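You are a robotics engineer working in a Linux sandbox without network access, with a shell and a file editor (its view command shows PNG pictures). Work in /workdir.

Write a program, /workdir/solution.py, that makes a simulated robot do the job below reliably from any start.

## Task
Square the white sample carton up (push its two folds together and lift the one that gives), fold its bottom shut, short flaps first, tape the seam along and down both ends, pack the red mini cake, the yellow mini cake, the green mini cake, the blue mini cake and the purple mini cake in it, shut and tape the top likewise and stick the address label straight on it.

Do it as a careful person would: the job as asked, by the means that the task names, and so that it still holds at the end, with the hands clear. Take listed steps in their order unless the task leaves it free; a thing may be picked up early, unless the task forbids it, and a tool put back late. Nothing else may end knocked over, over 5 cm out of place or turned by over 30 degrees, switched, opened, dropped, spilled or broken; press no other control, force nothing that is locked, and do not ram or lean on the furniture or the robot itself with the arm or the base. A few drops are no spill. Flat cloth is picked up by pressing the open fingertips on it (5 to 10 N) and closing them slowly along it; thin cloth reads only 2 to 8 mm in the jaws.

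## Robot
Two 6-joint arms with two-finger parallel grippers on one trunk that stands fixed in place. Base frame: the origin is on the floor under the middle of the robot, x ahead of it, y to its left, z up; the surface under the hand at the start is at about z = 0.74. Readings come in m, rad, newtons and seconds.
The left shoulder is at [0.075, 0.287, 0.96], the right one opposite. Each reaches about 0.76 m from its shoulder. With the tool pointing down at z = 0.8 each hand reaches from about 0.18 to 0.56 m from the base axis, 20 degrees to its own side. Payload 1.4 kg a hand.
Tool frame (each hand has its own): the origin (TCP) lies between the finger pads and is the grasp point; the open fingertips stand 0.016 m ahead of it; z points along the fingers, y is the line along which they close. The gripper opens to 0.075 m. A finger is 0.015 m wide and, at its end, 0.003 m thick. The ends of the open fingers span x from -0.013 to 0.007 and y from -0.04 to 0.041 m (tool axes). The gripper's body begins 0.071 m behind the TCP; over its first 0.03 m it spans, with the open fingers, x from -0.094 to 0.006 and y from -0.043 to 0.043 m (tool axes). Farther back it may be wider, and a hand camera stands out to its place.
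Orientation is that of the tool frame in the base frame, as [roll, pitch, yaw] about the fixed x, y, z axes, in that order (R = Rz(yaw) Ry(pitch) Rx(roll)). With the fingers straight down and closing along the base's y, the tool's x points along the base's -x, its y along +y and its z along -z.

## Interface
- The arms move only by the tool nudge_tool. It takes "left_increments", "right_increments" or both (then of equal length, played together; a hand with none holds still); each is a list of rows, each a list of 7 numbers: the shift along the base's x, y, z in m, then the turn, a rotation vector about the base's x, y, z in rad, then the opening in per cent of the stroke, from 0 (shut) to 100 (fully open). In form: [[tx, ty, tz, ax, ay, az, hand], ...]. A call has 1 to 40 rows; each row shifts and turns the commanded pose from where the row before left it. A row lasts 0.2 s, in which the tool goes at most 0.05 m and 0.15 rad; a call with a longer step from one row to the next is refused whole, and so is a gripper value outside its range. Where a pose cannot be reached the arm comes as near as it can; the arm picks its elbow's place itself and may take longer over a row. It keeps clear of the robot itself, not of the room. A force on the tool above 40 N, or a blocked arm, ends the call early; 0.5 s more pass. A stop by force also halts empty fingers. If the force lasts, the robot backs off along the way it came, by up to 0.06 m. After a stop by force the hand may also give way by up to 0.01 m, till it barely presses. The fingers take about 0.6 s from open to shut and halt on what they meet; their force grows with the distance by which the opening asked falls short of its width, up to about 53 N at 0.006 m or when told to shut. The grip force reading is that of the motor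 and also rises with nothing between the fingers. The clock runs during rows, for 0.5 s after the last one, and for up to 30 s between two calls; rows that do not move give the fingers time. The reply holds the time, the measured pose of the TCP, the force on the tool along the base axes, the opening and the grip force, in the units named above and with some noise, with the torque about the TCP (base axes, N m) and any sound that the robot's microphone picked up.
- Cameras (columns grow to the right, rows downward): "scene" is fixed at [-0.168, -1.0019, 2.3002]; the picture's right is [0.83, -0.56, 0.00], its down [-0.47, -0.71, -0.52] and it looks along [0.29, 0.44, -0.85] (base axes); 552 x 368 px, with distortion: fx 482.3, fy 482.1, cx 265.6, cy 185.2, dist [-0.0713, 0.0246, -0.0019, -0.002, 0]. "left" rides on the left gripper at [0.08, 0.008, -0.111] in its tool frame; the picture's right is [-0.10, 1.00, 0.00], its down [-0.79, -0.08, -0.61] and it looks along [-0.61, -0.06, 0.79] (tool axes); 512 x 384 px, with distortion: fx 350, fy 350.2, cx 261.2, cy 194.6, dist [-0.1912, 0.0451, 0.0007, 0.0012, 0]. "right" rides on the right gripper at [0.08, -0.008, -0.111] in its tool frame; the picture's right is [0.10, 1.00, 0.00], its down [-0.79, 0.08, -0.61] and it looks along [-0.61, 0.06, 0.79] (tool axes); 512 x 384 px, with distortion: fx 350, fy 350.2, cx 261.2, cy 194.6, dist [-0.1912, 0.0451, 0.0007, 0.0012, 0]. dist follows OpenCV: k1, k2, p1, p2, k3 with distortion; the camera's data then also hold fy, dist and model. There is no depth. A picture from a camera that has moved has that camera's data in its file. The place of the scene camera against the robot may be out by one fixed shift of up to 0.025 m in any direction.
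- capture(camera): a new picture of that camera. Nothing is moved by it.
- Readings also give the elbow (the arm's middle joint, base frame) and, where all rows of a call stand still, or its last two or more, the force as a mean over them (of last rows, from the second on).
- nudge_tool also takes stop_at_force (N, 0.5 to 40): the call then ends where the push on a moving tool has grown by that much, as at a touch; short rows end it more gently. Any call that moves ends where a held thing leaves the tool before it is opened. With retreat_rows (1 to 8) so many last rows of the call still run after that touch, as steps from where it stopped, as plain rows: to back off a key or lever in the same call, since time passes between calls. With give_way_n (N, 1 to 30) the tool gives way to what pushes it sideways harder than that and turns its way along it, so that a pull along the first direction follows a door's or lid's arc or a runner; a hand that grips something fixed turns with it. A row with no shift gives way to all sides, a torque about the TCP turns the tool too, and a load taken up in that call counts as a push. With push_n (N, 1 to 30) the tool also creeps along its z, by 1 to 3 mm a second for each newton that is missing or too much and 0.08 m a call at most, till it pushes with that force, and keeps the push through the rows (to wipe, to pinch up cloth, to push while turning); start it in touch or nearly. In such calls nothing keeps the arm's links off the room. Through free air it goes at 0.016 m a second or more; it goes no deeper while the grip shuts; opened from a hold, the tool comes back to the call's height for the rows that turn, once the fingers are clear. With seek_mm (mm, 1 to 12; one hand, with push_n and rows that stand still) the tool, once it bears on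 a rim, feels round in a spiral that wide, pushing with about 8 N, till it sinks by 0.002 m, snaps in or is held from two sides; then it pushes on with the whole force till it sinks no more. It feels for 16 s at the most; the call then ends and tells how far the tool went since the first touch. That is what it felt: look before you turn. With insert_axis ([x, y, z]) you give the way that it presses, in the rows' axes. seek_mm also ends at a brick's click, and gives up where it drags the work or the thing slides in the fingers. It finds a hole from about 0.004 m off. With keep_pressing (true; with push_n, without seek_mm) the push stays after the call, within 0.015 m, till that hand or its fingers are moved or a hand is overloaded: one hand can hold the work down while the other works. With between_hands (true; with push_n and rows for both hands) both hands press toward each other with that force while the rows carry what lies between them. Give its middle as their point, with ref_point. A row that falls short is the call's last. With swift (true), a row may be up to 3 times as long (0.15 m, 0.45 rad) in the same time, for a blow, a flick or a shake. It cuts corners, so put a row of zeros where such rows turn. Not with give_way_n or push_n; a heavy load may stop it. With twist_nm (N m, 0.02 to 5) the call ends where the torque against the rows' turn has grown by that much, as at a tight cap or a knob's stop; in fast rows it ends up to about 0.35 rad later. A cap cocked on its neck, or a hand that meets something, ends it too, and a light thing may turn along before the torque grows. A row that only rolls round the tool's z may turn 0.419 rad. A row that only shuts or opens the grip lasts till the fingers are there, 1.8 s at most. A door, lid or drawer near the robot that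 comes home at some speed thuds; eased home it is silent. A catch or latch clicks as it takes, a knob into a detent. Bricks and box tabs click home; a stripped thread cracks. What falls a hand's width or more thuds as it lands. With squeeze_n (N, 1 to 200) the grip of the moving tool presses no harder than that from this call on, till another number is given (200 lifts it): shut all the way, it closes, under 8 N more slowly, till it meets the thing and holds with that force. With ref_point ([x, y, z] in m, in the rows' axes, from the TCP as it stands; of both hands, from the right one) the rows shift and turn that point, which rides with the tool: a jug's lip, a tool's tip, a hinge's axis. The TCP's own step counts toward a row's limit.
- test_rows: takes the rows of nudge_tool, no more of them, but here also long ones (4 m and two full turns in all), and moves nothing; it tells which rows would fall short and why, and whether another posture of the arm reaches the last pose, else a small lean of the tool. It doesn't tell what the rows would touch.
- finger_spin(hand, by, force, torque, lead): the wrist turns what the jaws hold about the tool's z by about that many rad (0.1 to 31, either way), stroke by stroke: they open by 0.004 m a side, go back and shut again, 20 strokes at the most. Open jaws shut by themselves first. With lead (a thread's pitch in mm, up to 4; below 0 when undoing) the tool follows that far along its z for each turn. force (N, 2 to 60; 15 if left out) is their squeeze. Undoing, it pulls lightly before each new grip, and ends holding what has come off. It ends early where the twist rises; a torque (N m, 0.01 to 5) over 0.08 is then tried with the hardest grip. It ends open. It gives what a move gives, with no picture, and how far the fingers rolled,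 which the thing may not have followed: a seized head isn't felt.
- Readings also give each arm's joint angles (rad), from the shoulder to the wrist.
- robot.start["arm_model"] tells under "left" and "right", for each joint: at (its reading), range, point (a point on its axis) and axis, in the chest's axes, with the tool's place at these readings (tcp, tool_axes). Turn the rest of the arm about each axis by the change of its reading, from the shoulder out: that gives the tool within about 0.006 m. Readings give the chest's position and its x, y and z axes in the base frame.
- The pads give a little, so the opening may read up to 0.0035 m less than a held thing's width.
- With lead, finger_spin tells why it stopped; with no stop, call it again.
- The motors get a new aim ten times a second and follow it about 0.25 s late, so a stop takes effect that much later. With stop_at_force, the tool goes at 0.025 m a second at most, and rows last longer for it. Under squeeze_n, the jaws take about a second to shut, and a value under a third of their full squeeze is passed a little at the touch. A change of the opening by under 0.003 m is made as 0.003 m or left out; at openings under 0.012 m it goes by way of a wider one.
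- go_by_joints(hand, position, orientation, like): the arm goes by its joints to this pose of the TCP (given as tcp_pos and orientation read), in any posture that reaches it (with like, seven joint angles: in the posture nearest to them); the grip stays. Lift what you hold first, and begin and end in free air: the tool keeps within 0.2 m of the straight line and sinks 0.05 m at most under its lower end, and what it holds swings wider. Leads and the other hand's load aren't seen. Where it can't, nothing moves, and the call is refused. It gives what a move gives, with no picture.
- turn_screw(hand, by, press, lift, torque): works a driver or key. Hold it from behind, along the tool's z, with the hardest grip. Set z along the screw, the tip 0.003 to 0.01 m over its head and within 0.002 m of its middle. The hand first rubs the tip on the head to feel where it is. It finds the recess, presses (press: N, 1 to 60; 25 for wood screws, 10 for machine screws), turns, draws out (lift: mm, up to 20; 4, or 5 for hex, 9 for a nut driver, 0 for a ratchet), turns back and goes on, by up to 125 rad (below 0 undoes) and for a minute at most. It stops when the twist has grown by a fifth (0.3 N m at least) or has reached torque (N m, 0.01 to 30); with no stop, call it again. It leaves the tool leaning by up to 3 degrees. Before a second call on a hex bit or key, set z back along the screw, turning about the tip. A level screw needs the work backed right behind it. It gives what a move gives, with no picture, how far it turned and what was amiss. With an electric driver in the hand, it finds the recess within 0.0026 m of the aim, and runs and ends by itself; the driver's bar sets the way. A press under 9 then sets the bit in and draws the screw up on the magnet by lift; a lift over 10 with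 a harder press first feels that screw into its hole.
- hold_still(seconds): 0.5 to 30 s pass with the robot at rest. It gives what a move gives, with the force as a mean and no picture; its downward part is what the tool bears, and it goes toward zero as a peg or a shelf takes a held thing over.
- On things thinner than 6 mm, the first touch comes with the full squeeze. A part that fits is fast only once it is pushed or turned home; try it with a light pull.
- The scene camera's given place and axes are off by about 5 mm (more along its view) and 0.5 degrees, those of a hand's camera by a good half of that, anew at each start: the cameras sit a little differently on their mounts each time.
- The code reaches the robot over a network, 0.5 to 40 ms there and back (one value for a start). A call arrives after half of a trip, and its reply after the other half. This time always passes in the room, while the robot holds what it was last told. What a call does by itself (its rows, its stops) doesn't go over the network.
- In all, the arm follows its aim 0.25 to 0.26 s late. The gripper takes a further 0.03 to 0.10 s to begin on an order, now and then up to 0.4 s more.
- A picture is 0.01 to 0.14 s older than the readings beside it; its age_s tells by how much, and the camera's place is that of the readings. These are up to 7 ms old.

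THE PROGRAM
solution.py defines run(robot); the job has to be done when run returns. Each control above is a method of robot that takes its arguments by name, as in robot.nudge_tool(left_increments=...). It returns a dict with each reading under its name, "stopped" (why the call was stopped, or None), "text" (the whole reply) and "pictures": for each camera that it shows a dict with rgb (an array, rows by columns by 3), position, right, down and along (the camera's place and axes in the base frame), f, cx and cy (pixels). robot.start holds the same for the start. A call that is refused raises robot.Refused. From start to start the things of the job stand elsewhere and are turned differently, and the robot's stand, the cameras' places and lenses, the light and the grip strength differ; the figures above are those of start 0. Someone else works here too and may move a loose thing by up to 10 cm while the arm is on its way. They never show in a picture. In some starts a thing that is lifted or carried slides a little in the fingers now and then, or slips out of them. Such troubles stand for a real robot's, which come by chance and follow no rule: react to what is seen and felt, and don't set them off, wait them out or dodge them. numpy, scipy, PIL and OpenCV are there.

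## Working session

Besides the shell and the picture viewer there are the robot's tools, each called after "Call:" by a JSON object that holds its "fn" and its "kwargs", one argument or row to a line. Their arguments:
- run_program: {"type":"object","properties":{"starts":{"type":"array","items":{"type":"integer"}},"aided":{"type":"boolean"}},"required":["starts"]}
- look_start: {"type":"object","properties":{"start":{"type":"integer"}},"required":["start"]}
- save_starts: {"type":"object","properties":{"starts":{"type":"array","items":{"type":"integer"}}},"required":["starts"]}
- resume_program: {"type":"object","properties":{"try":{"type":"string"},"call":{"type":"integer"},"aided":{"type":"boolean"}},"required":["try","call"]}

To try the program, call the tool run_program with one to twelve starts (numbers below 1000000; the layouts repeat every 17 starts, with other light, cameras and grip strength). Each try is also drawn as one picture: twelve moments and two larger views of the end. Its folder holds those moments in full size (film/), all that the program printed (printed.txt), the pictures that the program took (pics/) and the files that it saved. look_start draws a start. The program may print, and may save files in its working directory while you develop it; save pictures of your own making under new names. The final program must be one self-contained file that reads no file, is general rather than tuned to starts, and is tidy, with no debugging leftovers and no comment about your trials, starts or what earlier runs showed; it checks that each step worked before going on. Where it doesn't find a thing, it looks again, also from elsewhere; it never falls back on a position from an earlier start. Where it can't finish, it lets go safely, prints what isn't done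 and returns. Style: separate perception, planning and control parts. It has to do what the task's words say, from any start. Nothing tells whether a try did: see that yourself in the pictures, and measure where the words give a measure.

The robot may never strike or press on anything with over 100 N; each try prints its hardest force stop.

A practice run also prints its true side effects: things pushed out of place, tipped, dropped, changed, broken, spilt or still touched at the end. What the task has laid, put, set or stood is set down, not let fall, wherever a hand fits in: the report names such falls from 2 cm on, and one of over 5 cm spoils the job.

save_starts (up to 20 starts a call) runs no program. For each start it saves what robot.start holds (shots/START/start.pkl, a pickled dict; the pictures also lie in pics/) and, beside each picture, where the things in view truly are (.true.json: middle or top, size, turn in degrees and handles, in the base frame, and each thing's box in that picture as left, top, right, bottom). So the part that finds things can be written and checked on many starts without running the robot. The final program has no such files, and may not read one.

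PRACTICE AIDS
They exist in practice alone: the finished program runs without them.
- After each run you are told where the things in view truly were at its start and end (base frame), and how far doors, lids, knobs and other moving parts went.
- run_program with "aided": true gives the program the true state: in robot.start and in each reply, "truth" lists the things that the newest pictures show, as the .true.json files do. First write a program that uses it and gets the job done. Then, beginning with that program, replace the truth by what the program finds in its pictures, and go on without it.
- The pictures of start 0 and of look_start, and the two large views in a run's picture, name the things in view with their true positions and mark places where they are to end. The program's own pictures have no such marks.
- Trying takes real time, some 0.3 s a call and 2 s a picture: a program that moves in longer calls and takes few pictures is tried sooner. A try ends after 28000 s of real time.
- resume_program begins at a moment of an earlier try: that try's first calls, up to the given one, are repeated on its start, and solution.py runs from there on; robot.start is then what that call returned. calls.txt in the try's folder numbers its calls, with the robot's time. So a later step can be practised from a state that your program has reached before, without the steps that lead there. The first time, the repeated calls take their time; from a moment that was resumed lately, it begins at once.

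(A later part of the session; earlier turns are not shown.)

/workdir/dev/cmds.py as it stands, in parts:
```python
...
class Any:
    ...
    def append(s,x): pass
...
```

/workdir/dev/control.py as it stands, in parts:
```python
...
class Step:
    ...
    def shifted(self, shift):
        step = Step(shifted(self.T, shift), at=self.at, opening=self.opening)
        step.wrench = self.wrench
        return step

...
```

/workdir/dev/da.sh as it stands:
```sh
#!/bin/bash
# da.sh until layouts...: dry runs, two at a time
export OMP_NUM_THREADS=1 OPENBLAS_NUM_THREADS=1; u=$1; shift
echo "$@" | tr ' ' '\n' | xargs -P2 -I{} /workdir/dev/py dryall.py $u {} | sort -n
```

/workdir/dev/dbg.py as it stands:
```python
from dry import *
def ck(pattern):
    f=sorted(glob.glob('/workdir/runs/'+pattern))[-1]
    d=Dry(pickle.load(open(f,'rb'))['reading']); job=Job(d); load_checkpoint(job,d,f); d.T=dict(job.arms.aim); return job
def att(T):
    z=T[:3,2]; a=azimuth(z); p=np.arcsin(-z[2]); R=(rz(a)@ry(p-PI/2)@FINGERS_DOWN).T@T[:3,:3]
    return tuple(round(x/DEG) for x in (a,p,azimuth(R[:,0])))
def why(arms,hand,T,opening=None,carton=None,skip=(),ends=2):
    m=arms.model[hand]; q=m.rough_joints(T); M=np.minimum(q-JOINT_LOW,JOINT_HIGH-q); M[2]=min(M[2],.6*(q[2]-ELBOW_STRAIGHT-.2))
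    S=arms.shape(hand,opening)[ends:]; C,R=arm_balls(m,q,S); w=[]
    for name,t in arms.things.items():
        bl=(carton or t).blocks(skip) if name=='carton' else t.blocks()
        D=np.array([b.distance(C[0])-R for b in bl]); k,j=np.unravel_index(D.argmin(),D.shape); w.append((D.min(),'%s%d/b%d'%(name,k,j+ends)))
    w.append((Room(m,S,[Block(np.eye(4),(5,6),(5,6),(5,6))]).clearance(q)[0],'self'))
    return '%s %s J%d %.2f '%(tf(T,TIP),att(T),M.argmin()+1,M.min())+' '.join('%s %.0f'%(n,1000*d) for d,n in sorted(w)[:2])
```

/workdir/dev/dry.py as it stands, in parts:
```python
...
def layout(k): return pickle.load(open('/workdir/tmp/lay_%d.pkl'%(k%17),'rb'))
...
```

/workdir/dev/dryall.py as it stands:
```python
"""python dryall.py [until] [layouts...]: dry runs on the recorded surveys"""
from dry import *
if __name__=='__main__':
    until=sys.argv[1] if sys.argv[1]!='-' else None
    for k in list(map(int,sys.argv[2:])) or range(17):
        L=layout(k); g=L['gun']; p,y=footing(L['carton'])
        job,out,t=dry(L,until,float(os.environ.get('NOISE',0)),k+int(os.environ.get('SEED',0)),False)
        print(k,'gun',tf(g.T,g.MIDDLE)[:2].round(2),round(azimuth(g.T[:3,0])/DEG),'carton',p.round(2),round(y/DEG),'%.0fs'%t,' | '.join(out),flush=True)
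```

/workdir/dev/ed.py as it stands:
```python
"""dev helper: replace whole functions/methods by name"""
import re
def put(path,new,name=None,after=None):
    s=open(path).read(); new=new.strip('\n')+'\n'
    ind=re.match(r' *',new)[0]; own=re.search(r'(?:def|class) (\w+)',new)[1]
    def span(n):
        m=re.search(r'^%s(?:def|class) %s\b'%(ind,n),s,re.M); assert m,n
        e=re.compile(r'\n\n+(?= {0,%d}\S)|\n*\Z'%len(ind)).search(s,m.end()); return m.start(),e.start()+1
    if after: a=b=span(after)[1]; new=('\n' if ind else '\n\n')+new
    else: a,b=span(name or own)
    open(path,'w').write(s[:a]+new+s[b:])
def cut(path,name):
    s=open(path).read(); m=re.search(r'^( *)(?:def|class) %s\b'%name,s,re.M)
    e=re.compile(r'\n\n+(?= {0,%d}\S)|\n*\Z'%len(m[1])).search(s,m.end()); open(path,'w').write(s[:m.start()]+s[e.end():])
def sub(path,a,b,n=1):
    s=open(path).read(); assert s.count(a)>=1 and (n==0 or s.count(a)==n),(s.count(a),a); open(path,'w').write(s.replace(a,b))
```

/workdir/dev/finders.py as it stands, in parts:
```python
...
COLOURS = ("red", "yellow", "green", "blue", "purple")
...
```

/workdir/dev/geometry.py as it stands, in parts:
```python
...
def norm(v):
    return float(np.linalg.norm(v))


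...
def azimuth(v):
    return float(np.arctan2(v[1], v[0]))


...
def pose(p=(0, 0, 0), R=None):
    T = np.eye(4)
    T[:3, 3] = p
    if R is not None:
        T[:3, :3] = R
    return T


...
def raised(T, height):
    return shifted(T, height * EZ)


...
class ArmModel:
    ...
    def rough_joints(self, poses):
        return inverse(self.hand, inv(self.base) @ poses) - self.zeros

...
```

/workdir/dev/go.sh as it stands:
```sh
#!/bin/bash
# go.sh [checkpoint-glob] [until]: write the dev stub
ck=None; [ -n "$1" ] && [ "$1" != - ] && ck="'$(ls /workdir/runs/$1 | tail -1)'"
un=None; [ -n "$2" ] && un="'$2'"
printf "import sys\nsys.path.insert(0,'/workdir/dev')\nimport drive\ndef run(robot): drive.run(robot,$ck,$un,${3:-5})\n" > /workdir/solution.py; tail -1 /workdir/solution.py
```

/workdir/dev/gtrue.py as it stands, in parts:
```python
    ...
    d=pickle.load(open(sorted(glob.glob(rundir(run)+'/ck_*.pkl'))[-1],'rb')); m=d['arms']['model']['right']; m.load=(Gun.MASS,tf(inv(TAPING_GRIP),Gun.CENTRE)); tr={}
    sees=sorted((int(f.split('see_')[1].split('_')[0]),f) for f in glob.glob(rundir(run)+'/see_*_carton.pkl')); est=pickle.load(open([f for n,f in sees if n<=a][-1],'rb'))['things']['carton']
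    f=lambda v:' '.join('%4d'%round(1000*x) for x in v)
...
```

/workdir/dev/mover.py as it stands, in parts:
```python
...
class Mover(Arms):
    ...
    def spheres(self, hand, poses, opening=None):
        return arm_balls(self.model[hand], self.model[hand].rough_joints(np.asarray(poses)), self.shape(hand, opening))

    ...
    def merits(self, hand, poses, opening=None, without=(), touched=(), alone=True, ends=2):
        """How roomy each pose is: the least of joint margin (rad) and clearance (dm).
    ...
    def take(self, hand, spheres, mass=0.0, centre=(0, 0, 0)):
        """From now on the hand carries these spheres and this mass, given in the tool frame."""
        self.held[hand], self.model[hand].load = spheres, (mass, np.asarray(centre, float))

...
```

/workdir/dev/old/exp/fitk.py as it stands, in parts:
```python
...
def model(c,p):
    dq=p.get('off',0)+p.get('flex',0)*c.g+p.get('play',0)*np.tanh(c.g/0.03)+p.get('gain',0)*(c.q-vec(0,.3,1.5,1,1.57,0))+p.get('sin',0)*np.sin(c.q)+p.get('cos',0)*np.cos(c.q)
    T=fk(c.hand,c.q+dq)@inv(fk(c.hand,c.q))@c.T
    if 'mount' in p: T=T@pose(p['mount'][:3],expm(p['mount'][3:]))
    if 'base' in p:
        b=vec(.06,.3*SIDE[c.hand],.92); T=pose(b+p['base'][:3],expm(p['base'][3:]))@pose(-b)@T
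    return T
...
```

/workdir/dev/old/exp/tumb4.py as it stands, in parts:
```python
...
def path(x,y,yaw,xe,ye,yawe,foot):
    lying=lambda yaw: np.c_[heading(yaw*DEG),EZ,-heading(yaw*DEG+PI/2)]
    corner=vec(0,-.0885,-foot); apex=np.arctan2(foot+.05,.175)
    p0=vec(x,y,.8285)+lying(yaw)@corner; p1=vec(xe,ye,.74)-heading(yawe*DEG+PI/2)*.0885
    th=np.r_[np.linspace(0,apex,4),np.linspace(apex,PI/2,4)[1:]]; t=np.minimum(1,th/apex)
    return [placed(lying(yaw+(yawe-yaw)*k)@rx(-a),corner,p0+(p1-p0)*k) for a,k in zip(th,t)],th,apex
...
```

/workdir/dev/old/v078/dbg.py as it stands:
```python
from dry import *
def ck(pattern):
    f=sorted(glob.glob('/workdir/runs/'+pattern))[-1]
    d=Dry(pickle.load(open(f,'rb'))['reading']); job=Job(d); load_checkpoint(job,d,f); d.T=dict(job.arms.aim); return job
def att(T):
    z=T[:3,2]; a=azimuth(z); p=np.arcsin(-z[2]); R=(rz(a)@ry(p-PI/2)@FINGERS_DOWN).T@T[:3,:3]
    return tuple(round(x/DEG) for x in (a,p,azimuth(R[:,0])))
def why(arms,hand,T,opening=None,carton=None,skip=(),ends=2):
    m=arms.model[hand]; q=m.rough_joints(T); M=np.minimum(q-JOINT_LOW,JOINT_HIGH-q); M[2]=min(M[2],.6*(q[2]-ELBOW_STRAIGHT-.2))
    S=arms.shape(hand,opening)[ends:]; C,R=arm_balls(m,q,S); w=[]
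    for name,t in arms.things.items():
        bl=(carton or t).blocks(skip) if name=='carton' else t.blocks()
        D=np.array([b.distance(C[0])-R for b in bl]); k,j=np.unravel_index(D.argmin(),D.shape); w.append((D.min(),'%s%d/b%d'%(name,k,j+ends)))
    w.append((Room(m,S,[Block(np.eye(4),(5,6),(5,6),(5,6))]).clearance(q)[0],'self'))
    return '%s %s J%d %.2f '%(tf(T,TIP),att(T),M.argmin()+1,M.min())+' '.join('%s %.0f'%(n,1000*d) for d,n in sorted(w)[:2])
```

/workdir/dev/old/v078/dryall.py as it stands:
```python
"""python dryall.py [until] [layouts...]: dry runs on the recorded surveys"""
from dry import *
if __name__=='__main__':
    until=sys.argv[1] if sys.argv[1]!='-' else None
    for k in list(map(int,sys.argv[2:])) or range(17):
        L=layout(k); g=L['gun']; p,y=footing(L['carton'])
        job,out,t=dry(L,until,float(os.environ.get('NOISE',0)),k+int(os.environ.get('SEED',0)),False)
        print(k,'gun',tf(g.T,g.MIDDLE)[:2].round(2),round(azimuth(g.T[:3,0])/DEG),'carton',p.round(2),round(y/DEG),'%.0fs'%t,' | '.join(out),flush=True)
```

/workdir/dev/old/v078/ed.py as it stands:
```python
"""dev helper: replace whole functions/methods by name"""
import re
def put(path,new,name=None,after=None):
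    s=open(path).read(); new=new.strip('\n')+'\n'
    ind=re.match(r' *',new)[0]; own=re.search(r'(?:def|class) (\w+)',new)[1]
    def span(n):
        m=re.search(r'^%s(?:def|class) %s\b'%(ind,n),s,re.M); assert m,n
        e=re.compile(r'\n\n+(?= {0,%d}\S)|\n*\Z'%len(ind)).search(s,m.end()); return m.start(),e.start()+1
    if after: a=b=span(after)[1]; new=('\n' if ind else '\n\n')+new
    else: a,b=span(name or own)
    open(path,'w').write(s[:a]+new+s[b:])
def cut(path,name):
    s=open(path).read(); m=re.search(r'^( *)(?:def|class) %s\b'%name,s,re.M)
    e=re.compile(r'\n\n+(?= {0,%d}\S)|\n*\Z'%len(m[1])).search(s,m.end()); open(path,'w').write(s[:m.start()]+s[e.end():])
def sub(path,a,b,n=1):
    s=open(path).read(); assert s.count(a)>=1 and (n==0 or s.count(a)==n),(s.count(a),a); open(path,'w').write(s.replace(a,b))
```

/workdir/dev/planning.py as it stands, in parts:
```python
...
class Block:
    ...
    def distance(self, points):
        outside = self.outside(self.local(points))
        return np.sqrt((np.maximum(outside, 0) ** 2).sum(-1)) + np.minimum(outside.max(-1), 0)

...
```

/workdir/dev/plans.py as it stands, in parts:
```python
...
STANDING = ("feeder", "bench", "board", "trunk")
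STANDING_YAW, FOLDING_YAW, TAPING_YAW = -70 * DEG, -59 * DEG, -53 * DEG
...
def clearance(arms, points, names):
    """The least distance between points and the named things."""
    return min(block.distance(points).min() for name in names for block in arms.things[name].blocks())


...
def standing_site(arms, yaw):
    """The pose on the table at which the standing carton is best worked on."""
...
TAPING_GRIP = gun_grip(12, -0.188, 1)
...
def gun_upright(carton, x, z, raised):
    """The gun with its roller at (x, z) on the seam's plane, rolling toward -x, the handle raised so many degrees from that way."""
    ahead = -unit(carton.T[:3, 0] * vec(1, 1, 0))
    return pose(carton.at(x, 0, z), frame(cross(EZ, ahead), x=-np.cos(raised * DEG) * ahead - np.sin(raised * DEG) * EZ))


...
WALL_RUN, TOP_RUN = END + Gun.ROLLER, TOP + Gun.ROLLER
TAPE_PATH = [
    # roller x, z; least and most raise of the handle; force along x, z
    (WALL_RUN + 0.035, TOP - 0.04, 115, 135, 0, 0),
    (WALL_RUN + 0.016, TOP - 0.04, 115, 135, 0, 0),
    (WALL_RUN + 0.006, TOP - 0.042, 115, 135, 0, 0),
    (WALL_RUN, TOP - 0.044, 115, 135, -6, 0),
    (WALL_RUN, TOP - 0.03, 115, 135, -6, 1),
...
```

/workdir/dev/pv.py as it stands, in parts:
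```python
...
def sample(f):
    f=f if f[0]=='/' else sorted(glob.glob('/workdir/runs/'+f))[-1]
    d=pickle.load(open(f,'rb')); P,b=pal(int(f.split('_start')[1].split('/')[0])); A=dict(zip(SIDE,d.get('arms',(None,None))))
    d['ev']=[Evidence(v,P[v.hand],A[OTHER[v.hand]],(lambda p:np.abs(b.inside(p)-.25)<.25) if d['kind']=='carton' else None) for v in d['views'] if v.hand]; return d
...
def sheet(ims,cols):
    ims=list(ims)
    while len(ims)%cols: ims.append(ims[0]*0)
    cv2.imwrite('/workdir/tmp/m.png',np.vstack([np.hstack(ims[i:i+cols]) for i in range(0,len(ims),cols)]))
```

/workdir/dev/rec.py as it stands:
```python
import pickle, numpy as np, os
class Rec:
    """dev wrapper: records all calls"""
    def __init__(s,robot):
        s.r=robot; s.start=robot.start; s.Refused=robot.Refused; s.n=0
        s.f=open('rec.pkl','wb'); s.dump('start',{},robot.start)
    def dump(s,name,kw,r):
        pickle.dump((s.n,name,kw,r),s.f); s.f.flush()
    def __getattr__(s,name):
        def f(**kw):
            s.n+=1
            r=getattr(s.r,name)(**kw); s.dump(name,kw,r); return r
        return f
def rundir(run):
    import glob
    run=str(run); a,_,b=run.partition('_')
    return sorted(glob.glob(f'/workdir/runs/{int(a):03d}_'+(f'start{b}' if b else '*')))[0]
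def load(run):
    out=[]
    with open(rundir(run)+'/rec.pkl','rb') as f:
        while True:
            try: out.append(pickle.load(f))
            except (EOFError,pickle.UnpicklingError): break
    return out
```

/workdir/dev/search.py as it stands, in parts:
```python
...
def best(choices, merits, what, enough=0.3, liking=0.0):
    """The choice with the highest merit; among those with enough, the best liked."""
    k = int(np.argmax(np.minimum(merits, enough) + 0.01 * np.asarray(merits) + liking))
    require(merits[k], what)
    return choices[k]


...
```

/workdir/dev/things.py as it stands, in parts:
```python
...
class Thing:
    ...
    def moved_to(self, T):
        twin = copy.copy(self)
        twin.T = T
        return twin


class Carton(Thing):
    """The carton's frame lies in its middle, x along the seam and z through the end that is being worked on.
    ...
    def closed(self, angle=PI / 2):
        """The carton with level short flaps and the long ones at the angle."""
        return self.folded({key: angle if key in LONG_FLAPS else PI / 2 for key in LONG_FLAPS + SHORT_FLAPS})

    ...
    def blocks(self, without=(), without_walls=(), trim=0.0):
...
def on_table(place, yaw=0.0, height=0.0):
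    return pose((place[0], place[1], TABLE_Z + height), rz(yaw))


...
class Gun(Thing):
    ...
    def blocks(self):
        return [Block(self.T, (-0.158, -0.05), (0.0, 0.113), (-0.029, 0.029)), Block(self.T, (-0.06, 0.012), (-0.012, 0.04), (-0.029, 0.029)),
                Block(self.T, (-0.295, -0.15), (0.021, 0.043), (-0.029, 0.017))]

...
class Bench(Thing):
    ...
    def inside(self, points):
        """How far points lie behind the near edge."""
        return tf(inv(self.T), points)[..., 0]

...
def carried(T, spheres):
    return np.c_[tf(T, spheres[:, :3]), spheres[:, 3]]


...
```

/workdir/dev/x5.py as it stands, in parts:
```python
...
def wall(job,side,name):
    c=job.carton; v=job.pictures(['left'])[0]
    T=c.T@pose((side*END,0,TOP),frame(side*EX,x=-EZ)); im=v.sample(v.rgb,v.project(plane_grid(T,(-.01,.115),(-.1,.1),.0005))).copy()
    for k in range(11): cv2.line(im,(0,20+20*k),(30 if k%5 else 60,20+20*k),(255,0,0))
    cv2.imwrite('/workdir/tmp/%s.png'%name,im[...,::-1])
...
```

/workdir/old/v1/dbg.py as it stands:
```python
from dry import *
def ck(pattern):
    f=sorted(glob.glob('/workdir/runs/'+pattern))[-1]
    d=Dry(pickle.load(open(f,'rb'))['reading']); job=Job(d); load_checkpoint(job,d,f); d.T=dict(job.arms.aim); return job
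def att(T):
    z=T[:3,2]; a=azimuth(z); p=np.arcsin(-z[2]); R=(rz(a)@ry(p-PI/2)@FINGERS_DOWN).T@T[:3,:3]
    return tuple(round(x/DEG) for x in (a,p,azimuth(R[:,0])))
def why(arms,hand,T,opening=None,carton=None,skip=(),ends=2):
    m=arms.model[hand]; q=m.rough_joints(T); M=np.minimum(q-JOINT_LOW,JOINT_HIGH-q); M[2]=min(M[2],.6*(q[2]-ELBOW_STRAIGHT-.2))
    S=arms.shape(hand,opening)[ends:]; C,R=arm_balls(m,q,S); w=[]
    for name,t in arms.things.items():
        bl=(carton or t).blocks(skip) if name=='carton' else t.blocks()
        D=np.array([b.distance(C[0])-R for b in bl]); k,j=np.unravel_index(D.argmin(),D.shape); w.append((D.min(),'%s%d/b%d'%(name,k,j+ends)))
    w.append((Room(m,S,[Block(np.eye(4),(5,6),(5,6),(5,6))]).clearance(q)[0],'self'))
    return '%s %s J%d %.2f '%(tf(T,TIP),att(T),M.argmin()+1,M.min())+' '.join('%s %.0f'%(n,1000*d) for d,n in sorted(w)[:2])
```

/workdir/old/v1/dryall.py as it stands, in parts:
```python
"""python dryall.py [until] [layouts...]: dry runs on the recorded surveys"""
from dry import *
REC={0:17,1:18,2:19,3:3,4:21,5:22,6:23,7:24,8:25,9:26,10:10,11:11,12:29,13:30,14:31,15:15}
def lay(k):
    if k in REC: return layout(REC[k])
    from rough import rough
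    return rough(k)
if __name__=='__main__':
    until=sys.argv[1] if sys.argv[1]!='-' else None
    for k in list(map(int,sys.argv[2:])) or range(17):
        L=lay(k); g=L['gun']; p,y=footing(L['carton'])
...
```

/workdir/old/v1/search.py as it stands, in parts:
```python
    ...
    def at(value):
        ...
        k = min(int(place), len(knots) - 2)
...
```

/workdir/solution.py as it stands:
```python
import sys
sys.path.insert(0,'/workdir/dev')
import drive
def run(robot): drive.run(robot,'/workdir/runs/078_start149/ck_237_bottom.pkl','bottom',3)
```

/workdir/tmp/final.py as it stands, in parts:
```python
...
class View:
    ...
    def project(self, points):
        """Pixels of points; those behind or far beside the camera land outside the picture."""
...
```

```bash
cd /workdir/dev; export OMP_NUM_THREADS=1 OPENBLAS_NUM_THREADS=1; grep "^TEXT\|TROUBLE\|^TAPE\|snap\|BEYOND\|MOVED\|^SIGHT\|^HOLD\|^SEE" ../runs/081_start149/log.txt | grep -v "heard: rip$" | cut -c1-200; sed -i 's/^    sees=sorted(\(.*\) if n<=a\]\[-1\]/    sees=sorted(\1 if n<=a or n==sees[0][0]][-1]/; s#/see_\*_carton.pkl#/see_*.pkl#' gtrue.py; ./py gtrue.py 81_149 258 295; cat > /tmp/v.py <<'E'
from pv import *
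ims=[]
for f in sorted(glob.glob('/workdir/runs/081_start149/see_*'))[-2:]:
    d=sample(f)
    for e in d['ev']: ims.append(e.view.rgb[...,::-1])
sheet(ims[:3],3)
E
./py /tmp/v.py
```

```text
SIGHT 255 [ 3.12  -0.    -5.002] like 0.99 true [-0.875 -7.579 -7.331] gap 0.040
HOLD -8.6
TEXT 292 heard: snap
HEARD 292 snap
SEE 307 tape at [ 0.442 -0.221  0.877] yaw -56.7 z[0. 0. 1.] shear 0.0 LRNF 90 90 90 90 / 0 0 0 0 off 0 -2 0.0 like 0.79 ERR -6 -2 -0.4 z0 sh-0.8 fl 0 0 -0 -0
BEYOND 2 2 3 6 5 5 4 3 2 0 2 1 1 1 2 2 1
TAPE 1.00 0.048 0.048 True
258 true  167    6  140 | believed  174   -2  137 | gun err   -3   15    3 | carton err    4    6    0 0.5 
259 true  167    6  140 | believed  174   -2  137 | gun err   -3   15    3 | carton err    4    6    0 0.5 
260 true  167    6  140 | believed  174   -2  137 | gun err   -3   15    3 | carton err    4    6    0 0.5 
261 true  167    7  140 | believed  174   -2  137 | gun err   -3   15    3 | carton err    3    5    0 0.4 
262 true  165    6   21 | believed  172   -5   16 | gun err   -3   17    4 | carton err    3    5    0 0.4 
263 true  165    6   21 | believed  172   -5   16 | gun err   -3   17    4 | carton err    3    5    0 0.4 
264 true  150    2   11 | believed  155   -7    8 | gun err   -1   16    3 | carton err    3    5    0 0.4 
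265 true  138    4   16 | believed  143   -5   12 | gun err   -1   16    3 | carton err    3    5    0 0.4 
266 true  134    4   17 | believed  135   -6   13 | gun err    2   16    4 | carton err    3    5    0 0.4 rip
267 true  134    4   25 | believed  135   -5   23 | gun err    3   16    2 | carton err    3    5    0 0.4 
268 true  135    6   48 | believed  134   -4   46 | gun err    4   17    1 | carton err    3    5    0 0.4 rip
269 true  132    9   56 | believed  134   -1   54 | gun err    2   16    2 | carton err    3    5    0 0.4 rip
270 true  137    6   69 | believed  139   -4   66 | gun err    1   16    2 | carton err    3    5    0 0.4 
271 true  106    0   65 | believed  109   -9   65 | gun err    1   15    0 | carton err    3    5    0 0.4 
272 true  105    0   65 | believed  108  -10   62 | gun err    0   15    3 | carton err    3    5    0 0.4 
273 true   75    7   65 | believed   75   -7   62 | gun err    4   19    3 | carton err    3    5    0 0.4 rip
274 true   32    3   65 | believed   33  -10   61 | gun err    3   19    3 | carton err    3    5    0 0.4 rip
275 true   32    3   65 | believed   33  -10   61 | gun err    3   19    3 | carton err    3    5    0 0.4 
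276 true   32    3   65 | believed   32  -10   61 | gun err    4   19    3 | carton err    3    5    0 0.4 
277 true   32    3   65 | believed   32  -10   61 | gun err    4   19    3 | carton err    3    5    0 0.4 
278 true  -17    6   64 | believed  -19   -9   61 | gun err    5   19    3 | carton err    3    5    0 0.4 rip
279 true  -60    6   64 | believed  -64   -9   62 | gun err    8   19    2 | carton err    3    5    0 0.4 rip
280 true  -91    8   64 | believed  -95   -7   63 | gun err    8   19    1 | carton err    3    5    0 0.4 rip
281 true -103    6   63 | believed -107   -7   64 | gun err    7   18   -1 | carton err    3    5    0 0.4 rip
282 true -117   12   63 | believed -117    0   66 | gun err    4   16   -3 | carton err    3    5    0 0.4 
283 true -150    9   52 | believed -151   -2   56 | gun err    4   15   -5 | carton err    3    5    0 0.4 
284 true -143    9   48 | believed -146   -2   51 | gun err    7   15   -3 | carton err    3    5    0 0.4 
285 true -136    7   38 | believed -140   -5   39 | gun err    7   16   -2 | carton err    3    5    0 0.4 
286 true -136    5   37 | believed -136  -10   38 | gun err    4   19   -1 | carton err    4    5    0 0.3 rip
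287 true -137    6   23 | believed -136   -8   25 | gun err    4   18   -3 | carton err    4    5    0 0.3 rip
288 true -137    8   12 | believed -136   -7   14 | gun err    3   19   -2 | carton err    4    5    0 0.3 
289 true -136    8    6 | believed -137   -6    8 | gun err    4   18   -2 | carton err    4    5    0 0.3 rip
290 true -137    9    1 | believed -136   -5    4 | gun err    2   18   -4 | carton err    4    5    0 0.3 
291 true -137    9    0 | believed -135   -5    5 | gun err    2   18   -5 | carton err    4    5    0 0.3 
292 true -140    9    2 | believed -136   -4    6 | gun err   -1   18   -5 | carton err    4    5    0 0.3 snap
293 true -162    7    0 | believed -163   -6    6 | gun err    5   16   -6 | carton err    4    4    0 0.4 
294 true -162    7    0 | believed -163   -6    6 | gun err    5   16   -6 | carton err    4    4    0 0.4 
295 true -162    7    0 | believed -163   -6    6 | gun err    5   16   -6 | carton err    4    4    0 0.4 
```

View /workdir/tmp/m.png

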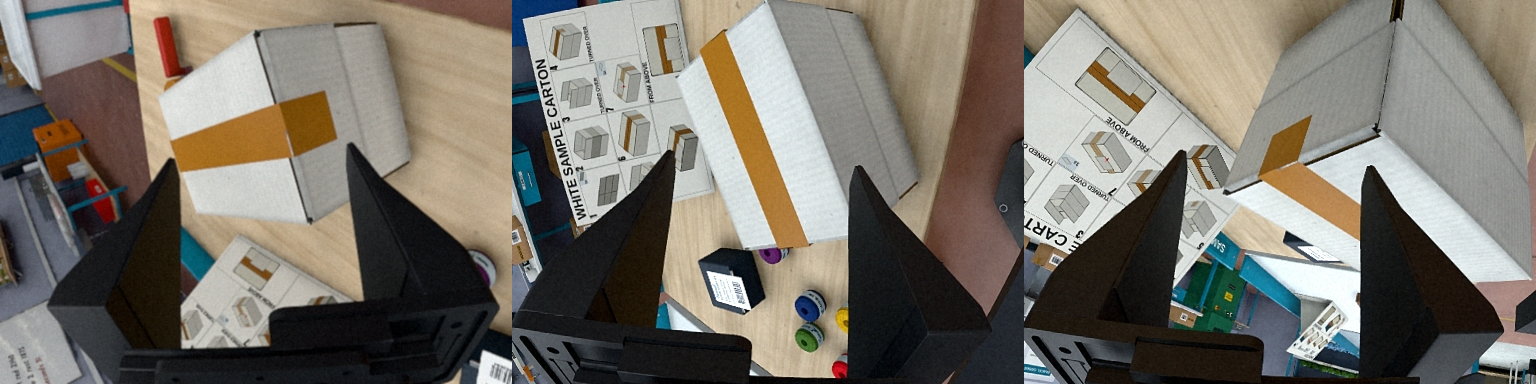

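```bash
cd /workdir/dev; export OMP_NUM_THREADS=1 OPENBLAS_NUM_THREADS=1; ls -d ../runs/07[2348]* | tr '\n' ' '; ./py glean.py $(ls -d ../runs/07[2348]* | sed 's#.*/0##; s/_start/_/') 2>&1 | sed 's#/-\?[0-9]*/#/#g' | tr '\t' ' '; cat > /tmp/v.py <<'E'
from pv import *
ims=[]
for r in ['081_start149']+[os.path.basename(x) for x in sorted(glob.glob('/workdir/runs/07[24]*'))[:3]]:
    f=sorted(glob.glob('/workdir/runs/%s/see_*tape*'%r))[0]; n=int(f.split('see_')[1][:3])
    f=[x for x in sorted(glob.glob('/workdir/runs/%s/see_*carton*'%r)) if int(x.split('see_')[1][:3])<=n][-1]
    d=sample(f); e=d['ev'][0]; u,v=e.view.project(d['things']['carton'].at(-END,0,TOP)).astype(int)
    ims.append(cv2.resize(cv2.getRectSubPix(e.view.rgb[...,::-1].copy(),(100,100),(float(u),float(v))),None,fx=3.5,fy=3.5,interpolation=cv2.INTER_CUBIC))
sheet(ims,4)
E
./py /tmp/v.py
```

```text
../runs/072_start136 ../runs/072_start146 ../runs/073_start143 ../runs/073_start148 ../runs/074_start141 ../runs/074_start151 ../runs/078_start147 ../runs/078_start149 72_136 280 -5/1* -4/0* -4/5* 0/5* -1/6* 0/7* -4/8* -1/6* -9/2* -6/2* -5/1*
72_136 706 -10/-1* -12/0* -7/5* -3/3* -1/5* 0/6* -1/7* 1/5* -4/1* -3/1* -1/1*
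72_146 265 -2/2* 1/3* -9/5* -2/6* 1/5* 2/6* 4/6* 6/6* -6/0* 0/1* 1/1*
73_143 247 -1/2* 0/2* 1/4* 4/5* 4/6* 6/6* 5/6* 5/5* 3/1* 3/1* 4/1*
73_143 646 11/0* 10/-1* 13/3* 13/3* 15/4* 15/4 15/4 17/4 10/-1* 13/1* 14/0*
73_143 724 3/2* 3/1* 2/4* 5/5* 3/5* 9/5* 9/5* 6/5* 3/-2* 5/-1* 5/-2*
73_148 288 -1/4* -4/4* -5/8* -2/8* 5/9* 4/10* 7/11* 8/9* -20/5
73_148 361 -3/3* -4/3* -7/6* -4/9* -2/7* 0/10* 2/9* 3/9* -3/4* -3/5* -2/3*
73_148 769 -1/4* 1/2* -3/7* 2/6* 5/7* 1/8* 4/9* 8/8* -2/3* 0/3* 1/2*
74_141 280 -4/3* -5/5* -8/6* -1/6* -3/7* -3/8* 0/8* 1/6* -4/0* -2/1 2/0*
74_141 661 3/5* 4/3* -1/6* 3/5* 1/6* 0/7* 2/8* 2/6* -3/-1* 1/0* 1/-1
74_151 258 -3/2* -3/2* -4/6* -1/6* -3/6* -2/7* 0/7* 2/6* -6/-1* -1/0* -1/0
74_151 597 0/2* 0/1* -2/5* 3/6* -1/5* 2/6* 5/8* 5/6* 0/0* 2/1 6/-1
78_147 279 2/2* 1/1* 0/5* 2/6* 1/6* 2/6* 2/7* 3/6*
78_147 345 -1/2* 0/2* -6/5* 0/6* -6/7* 0/7* 0/7* 0/6*
78_147 412 -7/4* -6/1* -9/6* -3/5* -7/6* -1/7* 0/7* 1/6* -5/-1* -4/-1* 0/0*
78_147 772 -1/1* 0/1* -4/3* 3/4* -1/5* 0/5* 1/6* 3/4* -5/-3* -3/-2 1/-1
78_149 318 8/3* 10/3* 5/5* 11/5* 10/4* 12/4* 14/4* 14/1 17/-2 18/-2 21/-2
78_149 414 11/1* 12/1* 10/3 10/3* 11/3* 10/2* 9/1* 10/0* 4/-2* 8/-3 10/-4*
78_149 808 10/1*
78_149 855 13/3* 13/1* 9/2* 10/3* 14/3* 14/2* 14/2* 13/0* 14/-4* 18/-3 18/-3
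78_149 950 13/4* 12/3* 10/4* 13/5* 14/5* 14/4* 14/4* 15/2* 10/-2* 12/-2 15/-1*
```

View /workdir/tmp/m.png

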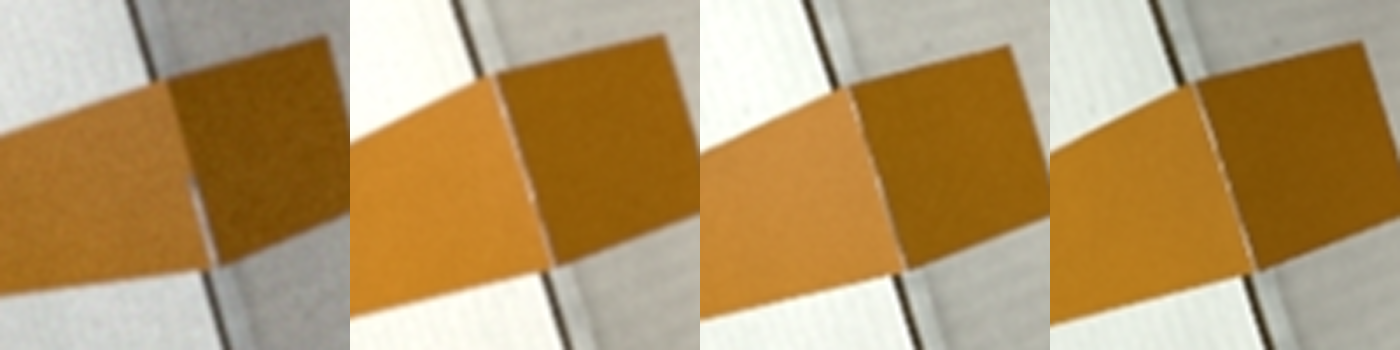

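```bash
cd /workdir/dev; export OMP_NUM_THREADS=1 OPENBLAS_NUM_THREADS=1; time LOW=.02 NOISE=.6 ./da.sh - 14 10 0 5 7 16; ./go.sh - "" 6
```

```text
0 gun [ 0.4  -0.65] 4 carton [ 0.36 -0.23] -110 979s top: tape the seam -0.12
5 gun [ 0.6  -0.64] -17 carton [ 0.55 -0.24] -110 1045s 
7 gun [ 0.59 -0.58] 13 carton [ 0.46 -0.19] -88 1057s 
10 gun [ 0.47 -0.68] 41 carton [ 0.43 -0.29] -46 980s bottom: wall view 0.00
14 gun [ 0.61 -0.47] 11 carton [ 0.5  -0.12] -71 1017s bottom: fold a flap 0.02
16 gun [ 0.52 -0.68] -1 carton [ 0.49 -0.29] -87 1032s bottom: wall view 0.01
def run(robot): drive.run(robot,None,None,6)
real	2m11.960s
user	3m55.218s
sys	0m1.825s
```

```bash
cd /workdir/dev; export OMP_NUM_THREADS=1 OPENBLAS_NUM_THREADS=1; grep -n "def standing_site" -A12 plans.py; grep -n "_YAW" plans.py | head -3; cat > /tmp/t.py <<'E'
from dbg import *
import plans
job=ck('078_start149/ck_237*'); a=job.arms; a.take('right',carried(inv(TAPING_GRIP),Gun.BALLS),Gun.MASS,tf(inv(TAPING_GRIP),Gun.CENTRE))
g=TAPING_GRIP
def ev(c,grip):
    raises=np.arange(25,140,5); w=[]
    for k,(x,z,least,most,_,_) in enumerate(TAPE_PATH):
        rs=raises[(raises>=least)&(raises<=most)]; P=[gun_upright(c,x,z,r)@grip for r in rs]; m=a.merits('right',P,.022,('carton','gun'),ends=0); w.append((m.max(),k,P[m.argmax()]))
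    m,k,T=min(w,key=lambda t:t[0]); q=a.model['right'].rough_joints(T); M=np.minimum(q-JOINT_LOW,JOINT_HIGH-q)
    return '%.2f@%d j%d %.2f'%(m,k,M.argmin()+1,M.min())
for L in (0,3,13):
    a.things.update(layout(L)); [a.things.pop(n) for n in COLOURS]
    site=standing_site(a,TAPING_YAW); c=Carton(raised(site,TOP)).closed(); print(L,site[:2,3])
    for sl in (-.01,0,.01):
        print(sl,*[ev(c,inv(pose(g[:3,3]+sl*EX,ry(lean*DEG))@pose(-g[:3,3]))@g) for lean in (-6,-3,0,3,6)],sep=' | ')
    print('xy',*[ev(c.moved_to(shifted(c.T,d)),g) for d in (.015*EX,-.015*EX,.015*EY,-.015*EY)],'yaw',*[ev(c.moved_to(c.T@pose(R=rz(y*DEG))),g) for y in (-4,4)],sep=' | ')
E
./py /tmp/t.py
```

```text
70:def standing_site(arms, yaw):
71-    """The pose on the table at which the standing carton is best worked on."""
72-    sites = [on_table((x, y), yaw) for x in np.arange(0.42, 0.475, 0.01) for y in np.arange(-0.26, -0.155, 0.01)]
73-    outline, merits = Carton(pose(TOP * EZ)).points(), []
74-    for site in sites:
75-        points = tf(site, outline)
76-        merits.append(10 * min(clearance(arms, points, STANDING), arms.things["bench"].inside(points).min() + 0.06))
77-    return best(sites, merits, "stand the carton", 0.25, [-norm(site[:2, 3] - (0.445, -0.222)) for site in sites])
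78-
79-
80-def plan_squaring_site(arms, flat, enough):
81-    """The flat carton at the nearest place where it can be squared and then stood up; where it lies, if that has merit enough."""
82-    here, movable = footing(flat), [name for name in arms.things if name not in (*STANDING, "table")]
11:STANDING_YAW, FOLDING_YAW, TAPING_YAW = -70 * DEG, -59 * DEG, -53 * DEG
85:    stand, found = standing_site(arms, STANDING_YAW), (-9, flat)
108:    stands = [Carton(raised(standing_site(arms, yaw), TOP)).points() for yaw in (STANDING_YAW, TAPING_YAW)]
0 [ 0.44 -0.22]
-0.01 | -0.16@0 j5 0.31 | -0.12@0 j5 0.31 | -0.09@0 j5 0.32 | -0.08@0 j5 0.33 | -0.06@0 j5 0.35
0 | -0.16@0 j5 0.31 | -0.13@0 j5 0.31 | -0.10@0 j5 0.31 | -0.09@0 j5 0.33 | -0.07@0 j5 0.34
0.01 | -0.16@0 j5 0.30 | -0.13@0 j5 0.30 | -0.11@0 j5 0.31 | -0.10@0 j5 0.32 | -0.09@0 j5 0.34
xy | -0.25@0 j5 0.32 | 0.04@0 j5 0.30 | -0.09@0 j5 0.33 | -0.11@0 j5 0.29 | yaw | 0.06@0 j5 0.34 | -0.26@0 j5 0.28
3 [ 0.44 -0.22]
-0.01 | -0.07@23 j4 -0.07 | 0.04@23 j4 0.04 | 0.15@23 j4 0.15 | 0.27@22 j4 0.31 | 0.26@21 j3 0.45
0 | -0.02@23 j4 -0.02 | 0.09@23 j4 0.09 | 0.20@23 j4 0.20 | 0.22@22 j4 0.36 | 0.21@22 j3 0.47
0.01 | 0.02@23 j4 0.02 | 0.13@23 j4 0.13 | 0.18@21 j4 0.34 | 0.17@21 j4 0.46 | 0.17@22 j5 0.49
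xy | 0.19@23 j4 0.19 | 0.08@21 j4 0.31 | 0.23@22 j4 0.27 | 0.17@23 j4 0.17 | yaw | 0.26@23 j4 0.26 | 0.11@23 j4 0.14
13 [ 0.45 -0.22]
-0.01 | -0.06@23 j4 -0.06 | 0.04@23 j4 0.04 | 0.15@23 j4 0.15 | 0.26@23 j4 0.26 | 0.35@0 j5 0.35
0 | -0.02@23 j4 -0.02 | 0.09@23 j4 0.09 | 0.20@23 j4 0.20 | 0.31@23 j4 0.31 | 0.31@21 j3 0.49
0.01 | 0.03@23 j4 0.03 | 0.13@23 j4 0.13 | 0.24@23 j4 0.24 | 0.27@22 j4 0.39 | 0.27@22 j3 0.51
xy | 0.19@23 j4 0.19 | 0.18@21 j4 0.30 | 0.23@23 j4 0.23 | 0.16@23 j4 0.16 | yaw | 0.26@23 j4 0.26 | 0.13@23 j4 0.13
```

```bash
cd /workdir/dev; export OMP_NUM_THREADS=1 OPENBLAS_NUM_THREADS=1; grep -n "def require" -A5 search.py; cat > /tmp/t2.py <<'E'
exec(open('/tmp/t.py').read().split('for L in')[0])
for L in range(17):
    a.things.update(layout(L)); [a.things.pop(n) for n in COLOURS]
    site=standing_site(a,TAPING_YAW); c=Carton(raised(site,TOP)).closed()
    B=a.things['board']; out=[]
    for k in (0,1,3):
      x,z,least,most,_,_=TAPE_PATH[k]; o=[]
      for r in (115,135):
        C,R=a.spheres('right',gun_upright(c,x,z,r)@g,.022); d=B.blocks()[0].distance(C[0])-R; i=d.argmin(); o.append('%.0f'%(1000*d[i]))
      out.append('/'.join(o))
    C,R=a.spheres('right',gun_upright(c,WALL_RUN+.04,TOP+.08,110)@g,.022)
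    print(L,site[:2,3],ev(c,g),out,'hover %.0f'%(1000*(B.blocks()[0].distance(C[0])-R).min()),'board',B.T[:2,3],'%.0f'%(azimuth(B.T[:3,0])/DEG),tf(inv(B.T),c.at(END,0,0))[:2])
E
./py /tmp/t2.py
```

```text
86:def require(merit, what):
87-    if merit < -0.04:
88-        raise Failure("there is no room or reach to %s" % what)
89-
90-
91-def apart(arms, hand, poses, opening, spheres):
0 [ 0.44 -0.22] -0.10@0 j5 0.31 ['-10/-38', '2/-26', '11/-16'] hover 18 board [ 0.614 -0.433] -4 [-0.108  0.107]
1 [ 0.45 -0.22] 0.20@23 j4 0.20 ['211/183', '223/195', '233/205'] hover 239 board [ 0.865 -0.26 ] -5 [-0.335 -0.086]
2 [ 0.45 -0.22] 0.20@23 j4 0.20 ['119/107', '126/111', '133/114'] hover 146 board [ 0.73  -0.184] 4 [-0.215 -0.12 ]
3 [ 0.44 -0.22] 0.20@23 j4 0.20 ['156/131', '166/141', '174/149'] hover 183 board [ 0.774 -0.276] 3 [-0.261 -0.031]
4 [ 0.45 -0.22] 0.20@23 j4 0.20 ['163/136', '174/148', '184/157'] hover 191 board [ 0.806 -0.303] -3 [-0.281 -0.028]
5 [ 0.45 -0.22] 0.20@23 j4 0.20 ['128/99', '142/112', '152/122'] hover 157 board [ 0.796 -0.285] -10 [-0.262 -0.079]
6 [ 0.44 -0.22] 0.20@23 j4 0.20 ['76/48', '89/61', '99/71'] hover 105 board [ 0.722 -0.255] -6 [-0.2   -0.085]
7 [ 0.45 -0.22] 0.20@23 j4 0.20 ['146/120', '158/131', '168/141'] hover 175 board [ 0.794 -0.247] -3 [-0.266 -0.086]
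8 [ 0.44 -0.22] 0.20@23 j4 0.20 ['60/26', '74/40', '86/52'] hover 89 board [ 0.711 -0.354] -13 [-0.2  -0.01]
9 [ 0.45 -0.22] 0.20@23 j4 0.20 ['119/97', '128/106', '135/113'] hover 146 board [ 0.75 -0.42] 8 [-0.209  0.132]
10 [ 0.44 -0.22] 0.20@23 j4 0.20 ['121/99', '130/108', '137/115'] hover 148 board [ 0.718 -0.249] 8 [-0.211 -0.04 ]
11 [ 0.45 -0.22] 0.20@23 j4 0.20 ['168/138', '181/151', '192/162'] hover 197 board [ 0.81  -0.442] -9 [-0.302  0.076]
12 [ 0.44 -0.22] 0.20@23 j4 0.20 ['169/141', '181/153', '191/163'] hover 197 board [ 0.799 -0.423] -5 [-0.292  0.081]
13 [ 0.45 -0.22] 0.20@23 j4 0.20 ['189/174', '196/178', '201/183'] hover 216 board [ 0.765 -0.183] 14 [-0.266 -0.076]
14 [ 0.46 -0.22] 0.19@23 j4 0.19 ['213/200', '220/204', '225/208'] hover 240 board [ 0.808 -0.157] 10 [-0.298 -0.112]
15 [ 0.44 -0.22] 0.20@23 j4 0.20 ['38/29', '42/31', '48/33'] hover 63 board [ 0.645 -0.19 ] 1 [-0.133 -0.126]
16 [ 0.45 -0.22] 0.20@23 j4 0.20 ['135/111', '145/121', '152/128'] hover 162 board [ 0.764 -0.376] 5 [-0.234  0.078]
```

```bash
cd /workdir/dev; export OMP_NUM_THREADS=1 OPENBLAS_NUM_THREADS=1; cat > /tmp/e.py <<'E'
from ed import *
put('plans.py','''def standing_site(arms, yaw):
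    """The pose on the table at which the standing carton is best worked on, with room for the tape gun at its right wall."""
    sites = [on_table((x, y), yaw) for x in np.arange(0.42, 0.475, 0.01) for y in np.arange(-0.26, -0.155, 0.01)]
    outline, merits = Carton(pose(TOP * EZ)).points(), []
    gun = Gun(gun_upright(Carton(pose(TOP * EZ, rz(TAPING_YAW))), WALL_RUN, 0, 115)).points()
    for site in sites:
        points = tf(site, outline)
        merits.append(10 * min(clearance(arms, np.r_[points, gun + site[:3, 3]], STANDING), arms.things["bench"].inside(points).min() + 0.06))
    return best(sites, merits, "stand the carton", 0.25, [-norm(site[:2, 3] - (0.445, -0.222)) for site in sites])
''')
sub('plans.py','''    (WALL_RUN + 0.035, TOP - 0.04, 115, 135, 0, 0),
    (WALL_RUN + 0.016, TOP - 0.04, 115, 135, 0, 0),
    (WALL_RUN + 0.006, TOP - 0.042, 115, 135, 0, 0),
''','''    (WALL_RUN + 0.035, TOP - 0.04, 100, 135, 0, 0),
    (WALL_RUN + 0.016, TOP - 0.04, 110, 140, 0, 0),
    (WALL_RUN + 0.006, TOP - 0.042, 110, 140, 0, 0),
''')
E
./py /tmp/e.py; ./py /tmp/t2.py | cut -c1-80 | grep "^0\|^15\|^8\|^6"; cat dryall.py; sed -n 1,30p search.py | head -0; grep -n "^def best" -A8 search.py
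```

```text
0 [ 0.42 -0.22] 0.03@21 j4 0.32 ['9/-18', '21/-6', '31/3'] hover 38 board [ 0.61
6 [ 0.44 -0.22] 0.20@23 j4 0.20 ['76/48', '89/61', '99/71'] hover 105 board [ 0.
8 [ 0.44 -0.22] 0.20@23 j4 0.20 ['60/26', '74/40', '86/52'] hover 89 board [ 0.7
15 [ 0.44 -0.22] 0.20@23 j4 0.20 ['38/29', '42/31', '48/33'] hover 63 board [ 0.
"""python dryall.py [until] [layouts...]: dry runs on the recorded surveys"""
from dry import *
if __name__=='__main__':
    until=sys.argv[1] if sys.argv[1]!='-' else None
    for k in list(map(int,sys.argv[2:])) or range(17):
        L=layout(k); g=L['gun']; p,y=footing(L['carton'])
        job,out,t=dry(L,until,float(os.environ.get('NOISE',0)),k+int(os.environ.get('SEED',0)),False)
        print(k,'gun',tf(g.T,g.MIDDLE)[:2].round(2),round(azimuth(g.T[:3,0])/DEG),'carton',p.round(2),round(y/DEG),'%.0fs'%t,' | '.join(out),flush=True)
27:def best_pair(arms, poses, merits, opening, count=40):
28-    """Of each hand's paths, poses by (waypoint, choice), the two that are roomiest together, and their merit."""
29-    top = {hand: np.argsort(-merits[hand])[:count] for hand in SIDE}
30-    spheres = {hand: [arms.spheres(hand, poses[hand][:, k], opening) for k in top[hand]] for hand in SIDE}
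31-    found = (-9, 0, 0)
32-    for i, a in zip(top["left"], spheres["left"]):
33-        for j, b in zip(top["right"], spheres["right"]):
34-            own = min(merits["left"][i], merits["right"][j]) + 0.05 * (merits["left"][i] + merits["right"][j])
35-            if own > found[0]:
--
79:def best(choices, merits, what, enough=0.3, liking=0.0):
80-    """The choice with the highest merit; among those with enough, the best liked."""
81-    k = int(np.argmax(np.minimum(merits, enough) + 0.01 * np.asarray(merits) + liking))
82-    require(merits[k], what)
83-    return choices[k]
84-
85-
86-def require(merit, what):
87-    if merit < -0.04:
```

```bash
cd /workdir/dev; export OMP_NUM_THREADS=1 OPENBLAS_NUM_THREADS=1; grep -n "^def plan_turning_site" -A14 plans.py; cat > /tmp/t2.py <<'E'
exec(open('/tmp/t.py').read().split('for L in')[0])
a.things.update(layout(0)); [a.things.pop(n) for n in COLOURS]
for yaw in (-57,-53,-49):
  print('yaw',yaw)
  for x in (.41,.42,.43,.44,.45):
    print(x,*[ev(Carton(on_table((x,y),yaw*DEG,TOP)).closed(),g)[:8]+'/'+ev(Carton(on_table((x,y),yaw*DEG,TOP+FLAP)).closed(),g)[:8] for y in (-.26,-.24,-.22,-.2,-.18)],sep=' | ')
c=Carton(on_table((.42,-.22),-53*DEG,TOP)).closed(); x,z,l,m,_,_=TAPE_PATH[21]
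for r in (25,35): print(why(a,'right',gun_upright(c,x,z,r)@g,.022,c))
E
./py /tmp/t2.py
```

```text
156:def plan_turning_site(arms, carton):
157-    """The upside-down carton at the nearest place where it can be laid down and then stood on its bottom."""
158-    others = [name for name in arms.things if name not in ("carton", "table")]
159-    sites = [carton] + [carton.moved_to(pose((x, y, carton.T[2, 3]), rz(yaw * DEG)))
160-                        for x in np.arange(0.33, 0.47, 0.025) for y in np.arange(-0.36, -0.2, 0.03) for yaw in (-70, -82, -94)]
161-    sites.sort(key=lambda site: separation(site, carton))
162-    stand, found = standing_site(arms, STANDING_YAW), (-9, carton)
163-    for site in sites:
164-        sweep = np.concatenate([site.points(), site.points() + 0.19 * site.T[:3, 1]])
165-        merit = 10 * min(clearance(arms, sweep, others), arms.things["bench"].inside(sweep).min() + 0.06)
166-        if merit > found[0]:
167-            _, laying, lying_down = plan_lay_down(arms, site)
168-            merit = min(merit, laying)
169-        if merit > found[0]:
170-            merit = min(merit, plan_stand_up(arms, lying_down, stand, TOP)[2])
yaw -57
0.41 | 0.06@22 /0.06@22  | 0.06@21 /0.06@22  | 0.06@23 /0.06@22  | 0.06@22 /0.06@22  | 0.06@21 /0.06@21 
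0.42 | 0.16@22 /0.16@23  | 0.16@22 /0.16@22  | 0.16@22 /0.16@21  | 0.16@21 /0.16@22  | 0.16@21 /0.16@23 
0.43 | 0.18@23 /0.26@23  | 0.23@23 /0.26@22  | 0.26@21 /0.26@23  | 0.25@23 /0.25@23  | 0.23@23 /0.23@23 
0.44 | 0.17@23 /0.31@3 j | 0.22@1 j/0.34@3 j | 0.23@1 j/0.35@23  | 0.24@1 j/0.33@23  | 0.26@1 j/0.30@23 
0.45 | 0.10@1 j/0.28@1 j | 0.12@1 j/0.30@1 j | 0.13@1 j/0.31@1 j | 0.15@1 j/0.32@1 j | 0.16@1 j/0.34@1 j
yaw -53
0.41 | -0.01@21/-0.01@23 | -0.07@23/-0.07@21 | -0.07@22/-0.07@23 | -0.07@21/-0.07@21 | -0.07@21/-0.07@21
0.42 | 0.08@23 /0.08@21  | 0.03@21 /0.03@23  | 0.03@21 /0.03@21  | 0.03@21 /0.03@21  | 0.03@22 /0.03@22 
0.43 | 0.13@23 /0.17@22  | 0.13@21 /0.13@22  | 0.13@23 /0.13@22  | 0.13@22 /0.13@22  | 0.13@22 /0.13@21 
0.44 | 0.06@1 j/0.24@1 j | 0.07@1 j/0.23@21  | 0.09@1 j/0.23@22  | 0.10@1 j/0.23@21  | 0.11@1 j/0.22@23 
0.45 | -0.04@1 /0.14@1 j | -0.03@1 /0.15@1 j | -0.01@1 /0.17@1 j | 0.00@1 j/0.18@1 j | 0.02@1 j/0.20@1 j
yaw -49
0.41 | 0.00@21 /0.00@21  | -0.08@21/-0.08@21 | -0.19@21/-0.19@23 | -0.19@21/-0.19@22 | -0.19@21/-0.19@21
0.42 | 0.09@23 /0.09@21  | -0.00@21/-0.00@22 | -0.09@22/-0.09@21 | -0.09@22/-0.09@21 | -0.09@22/-0.09@21
0.43 | 0.02@1 j/0.19@21  | 0.03@1 j/0.08@23  | 0.01@22 /0.01@21  | 0.01@21 /0.01@23  | 0.01@21 /0.01@21 
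0.44 | -0.08@1 /0.10@1 j | -0.06@1 /0.11@1 j | -0.05@1 /0.11@23  | -0.04@1 /0.11@23  | -0.02@1 /0.11@23 
0.45 | -0.18@1 /0.00@1 j | -0.16@1 /0.02@1 j | -0.15@1 /0.03@1 j | -0.13@1 /0.05@1 j | -0.12@1 /0.06@1 j
[0.264 0.024 0.922] (26, 5, -65) J4 0.20 trunk1/b23 -5 carton2/b29 -3
[0.277 0.008 0.947] (27, 7, -56) J3 0.36 carton2/b29 -3 trunk1/b23 12
```

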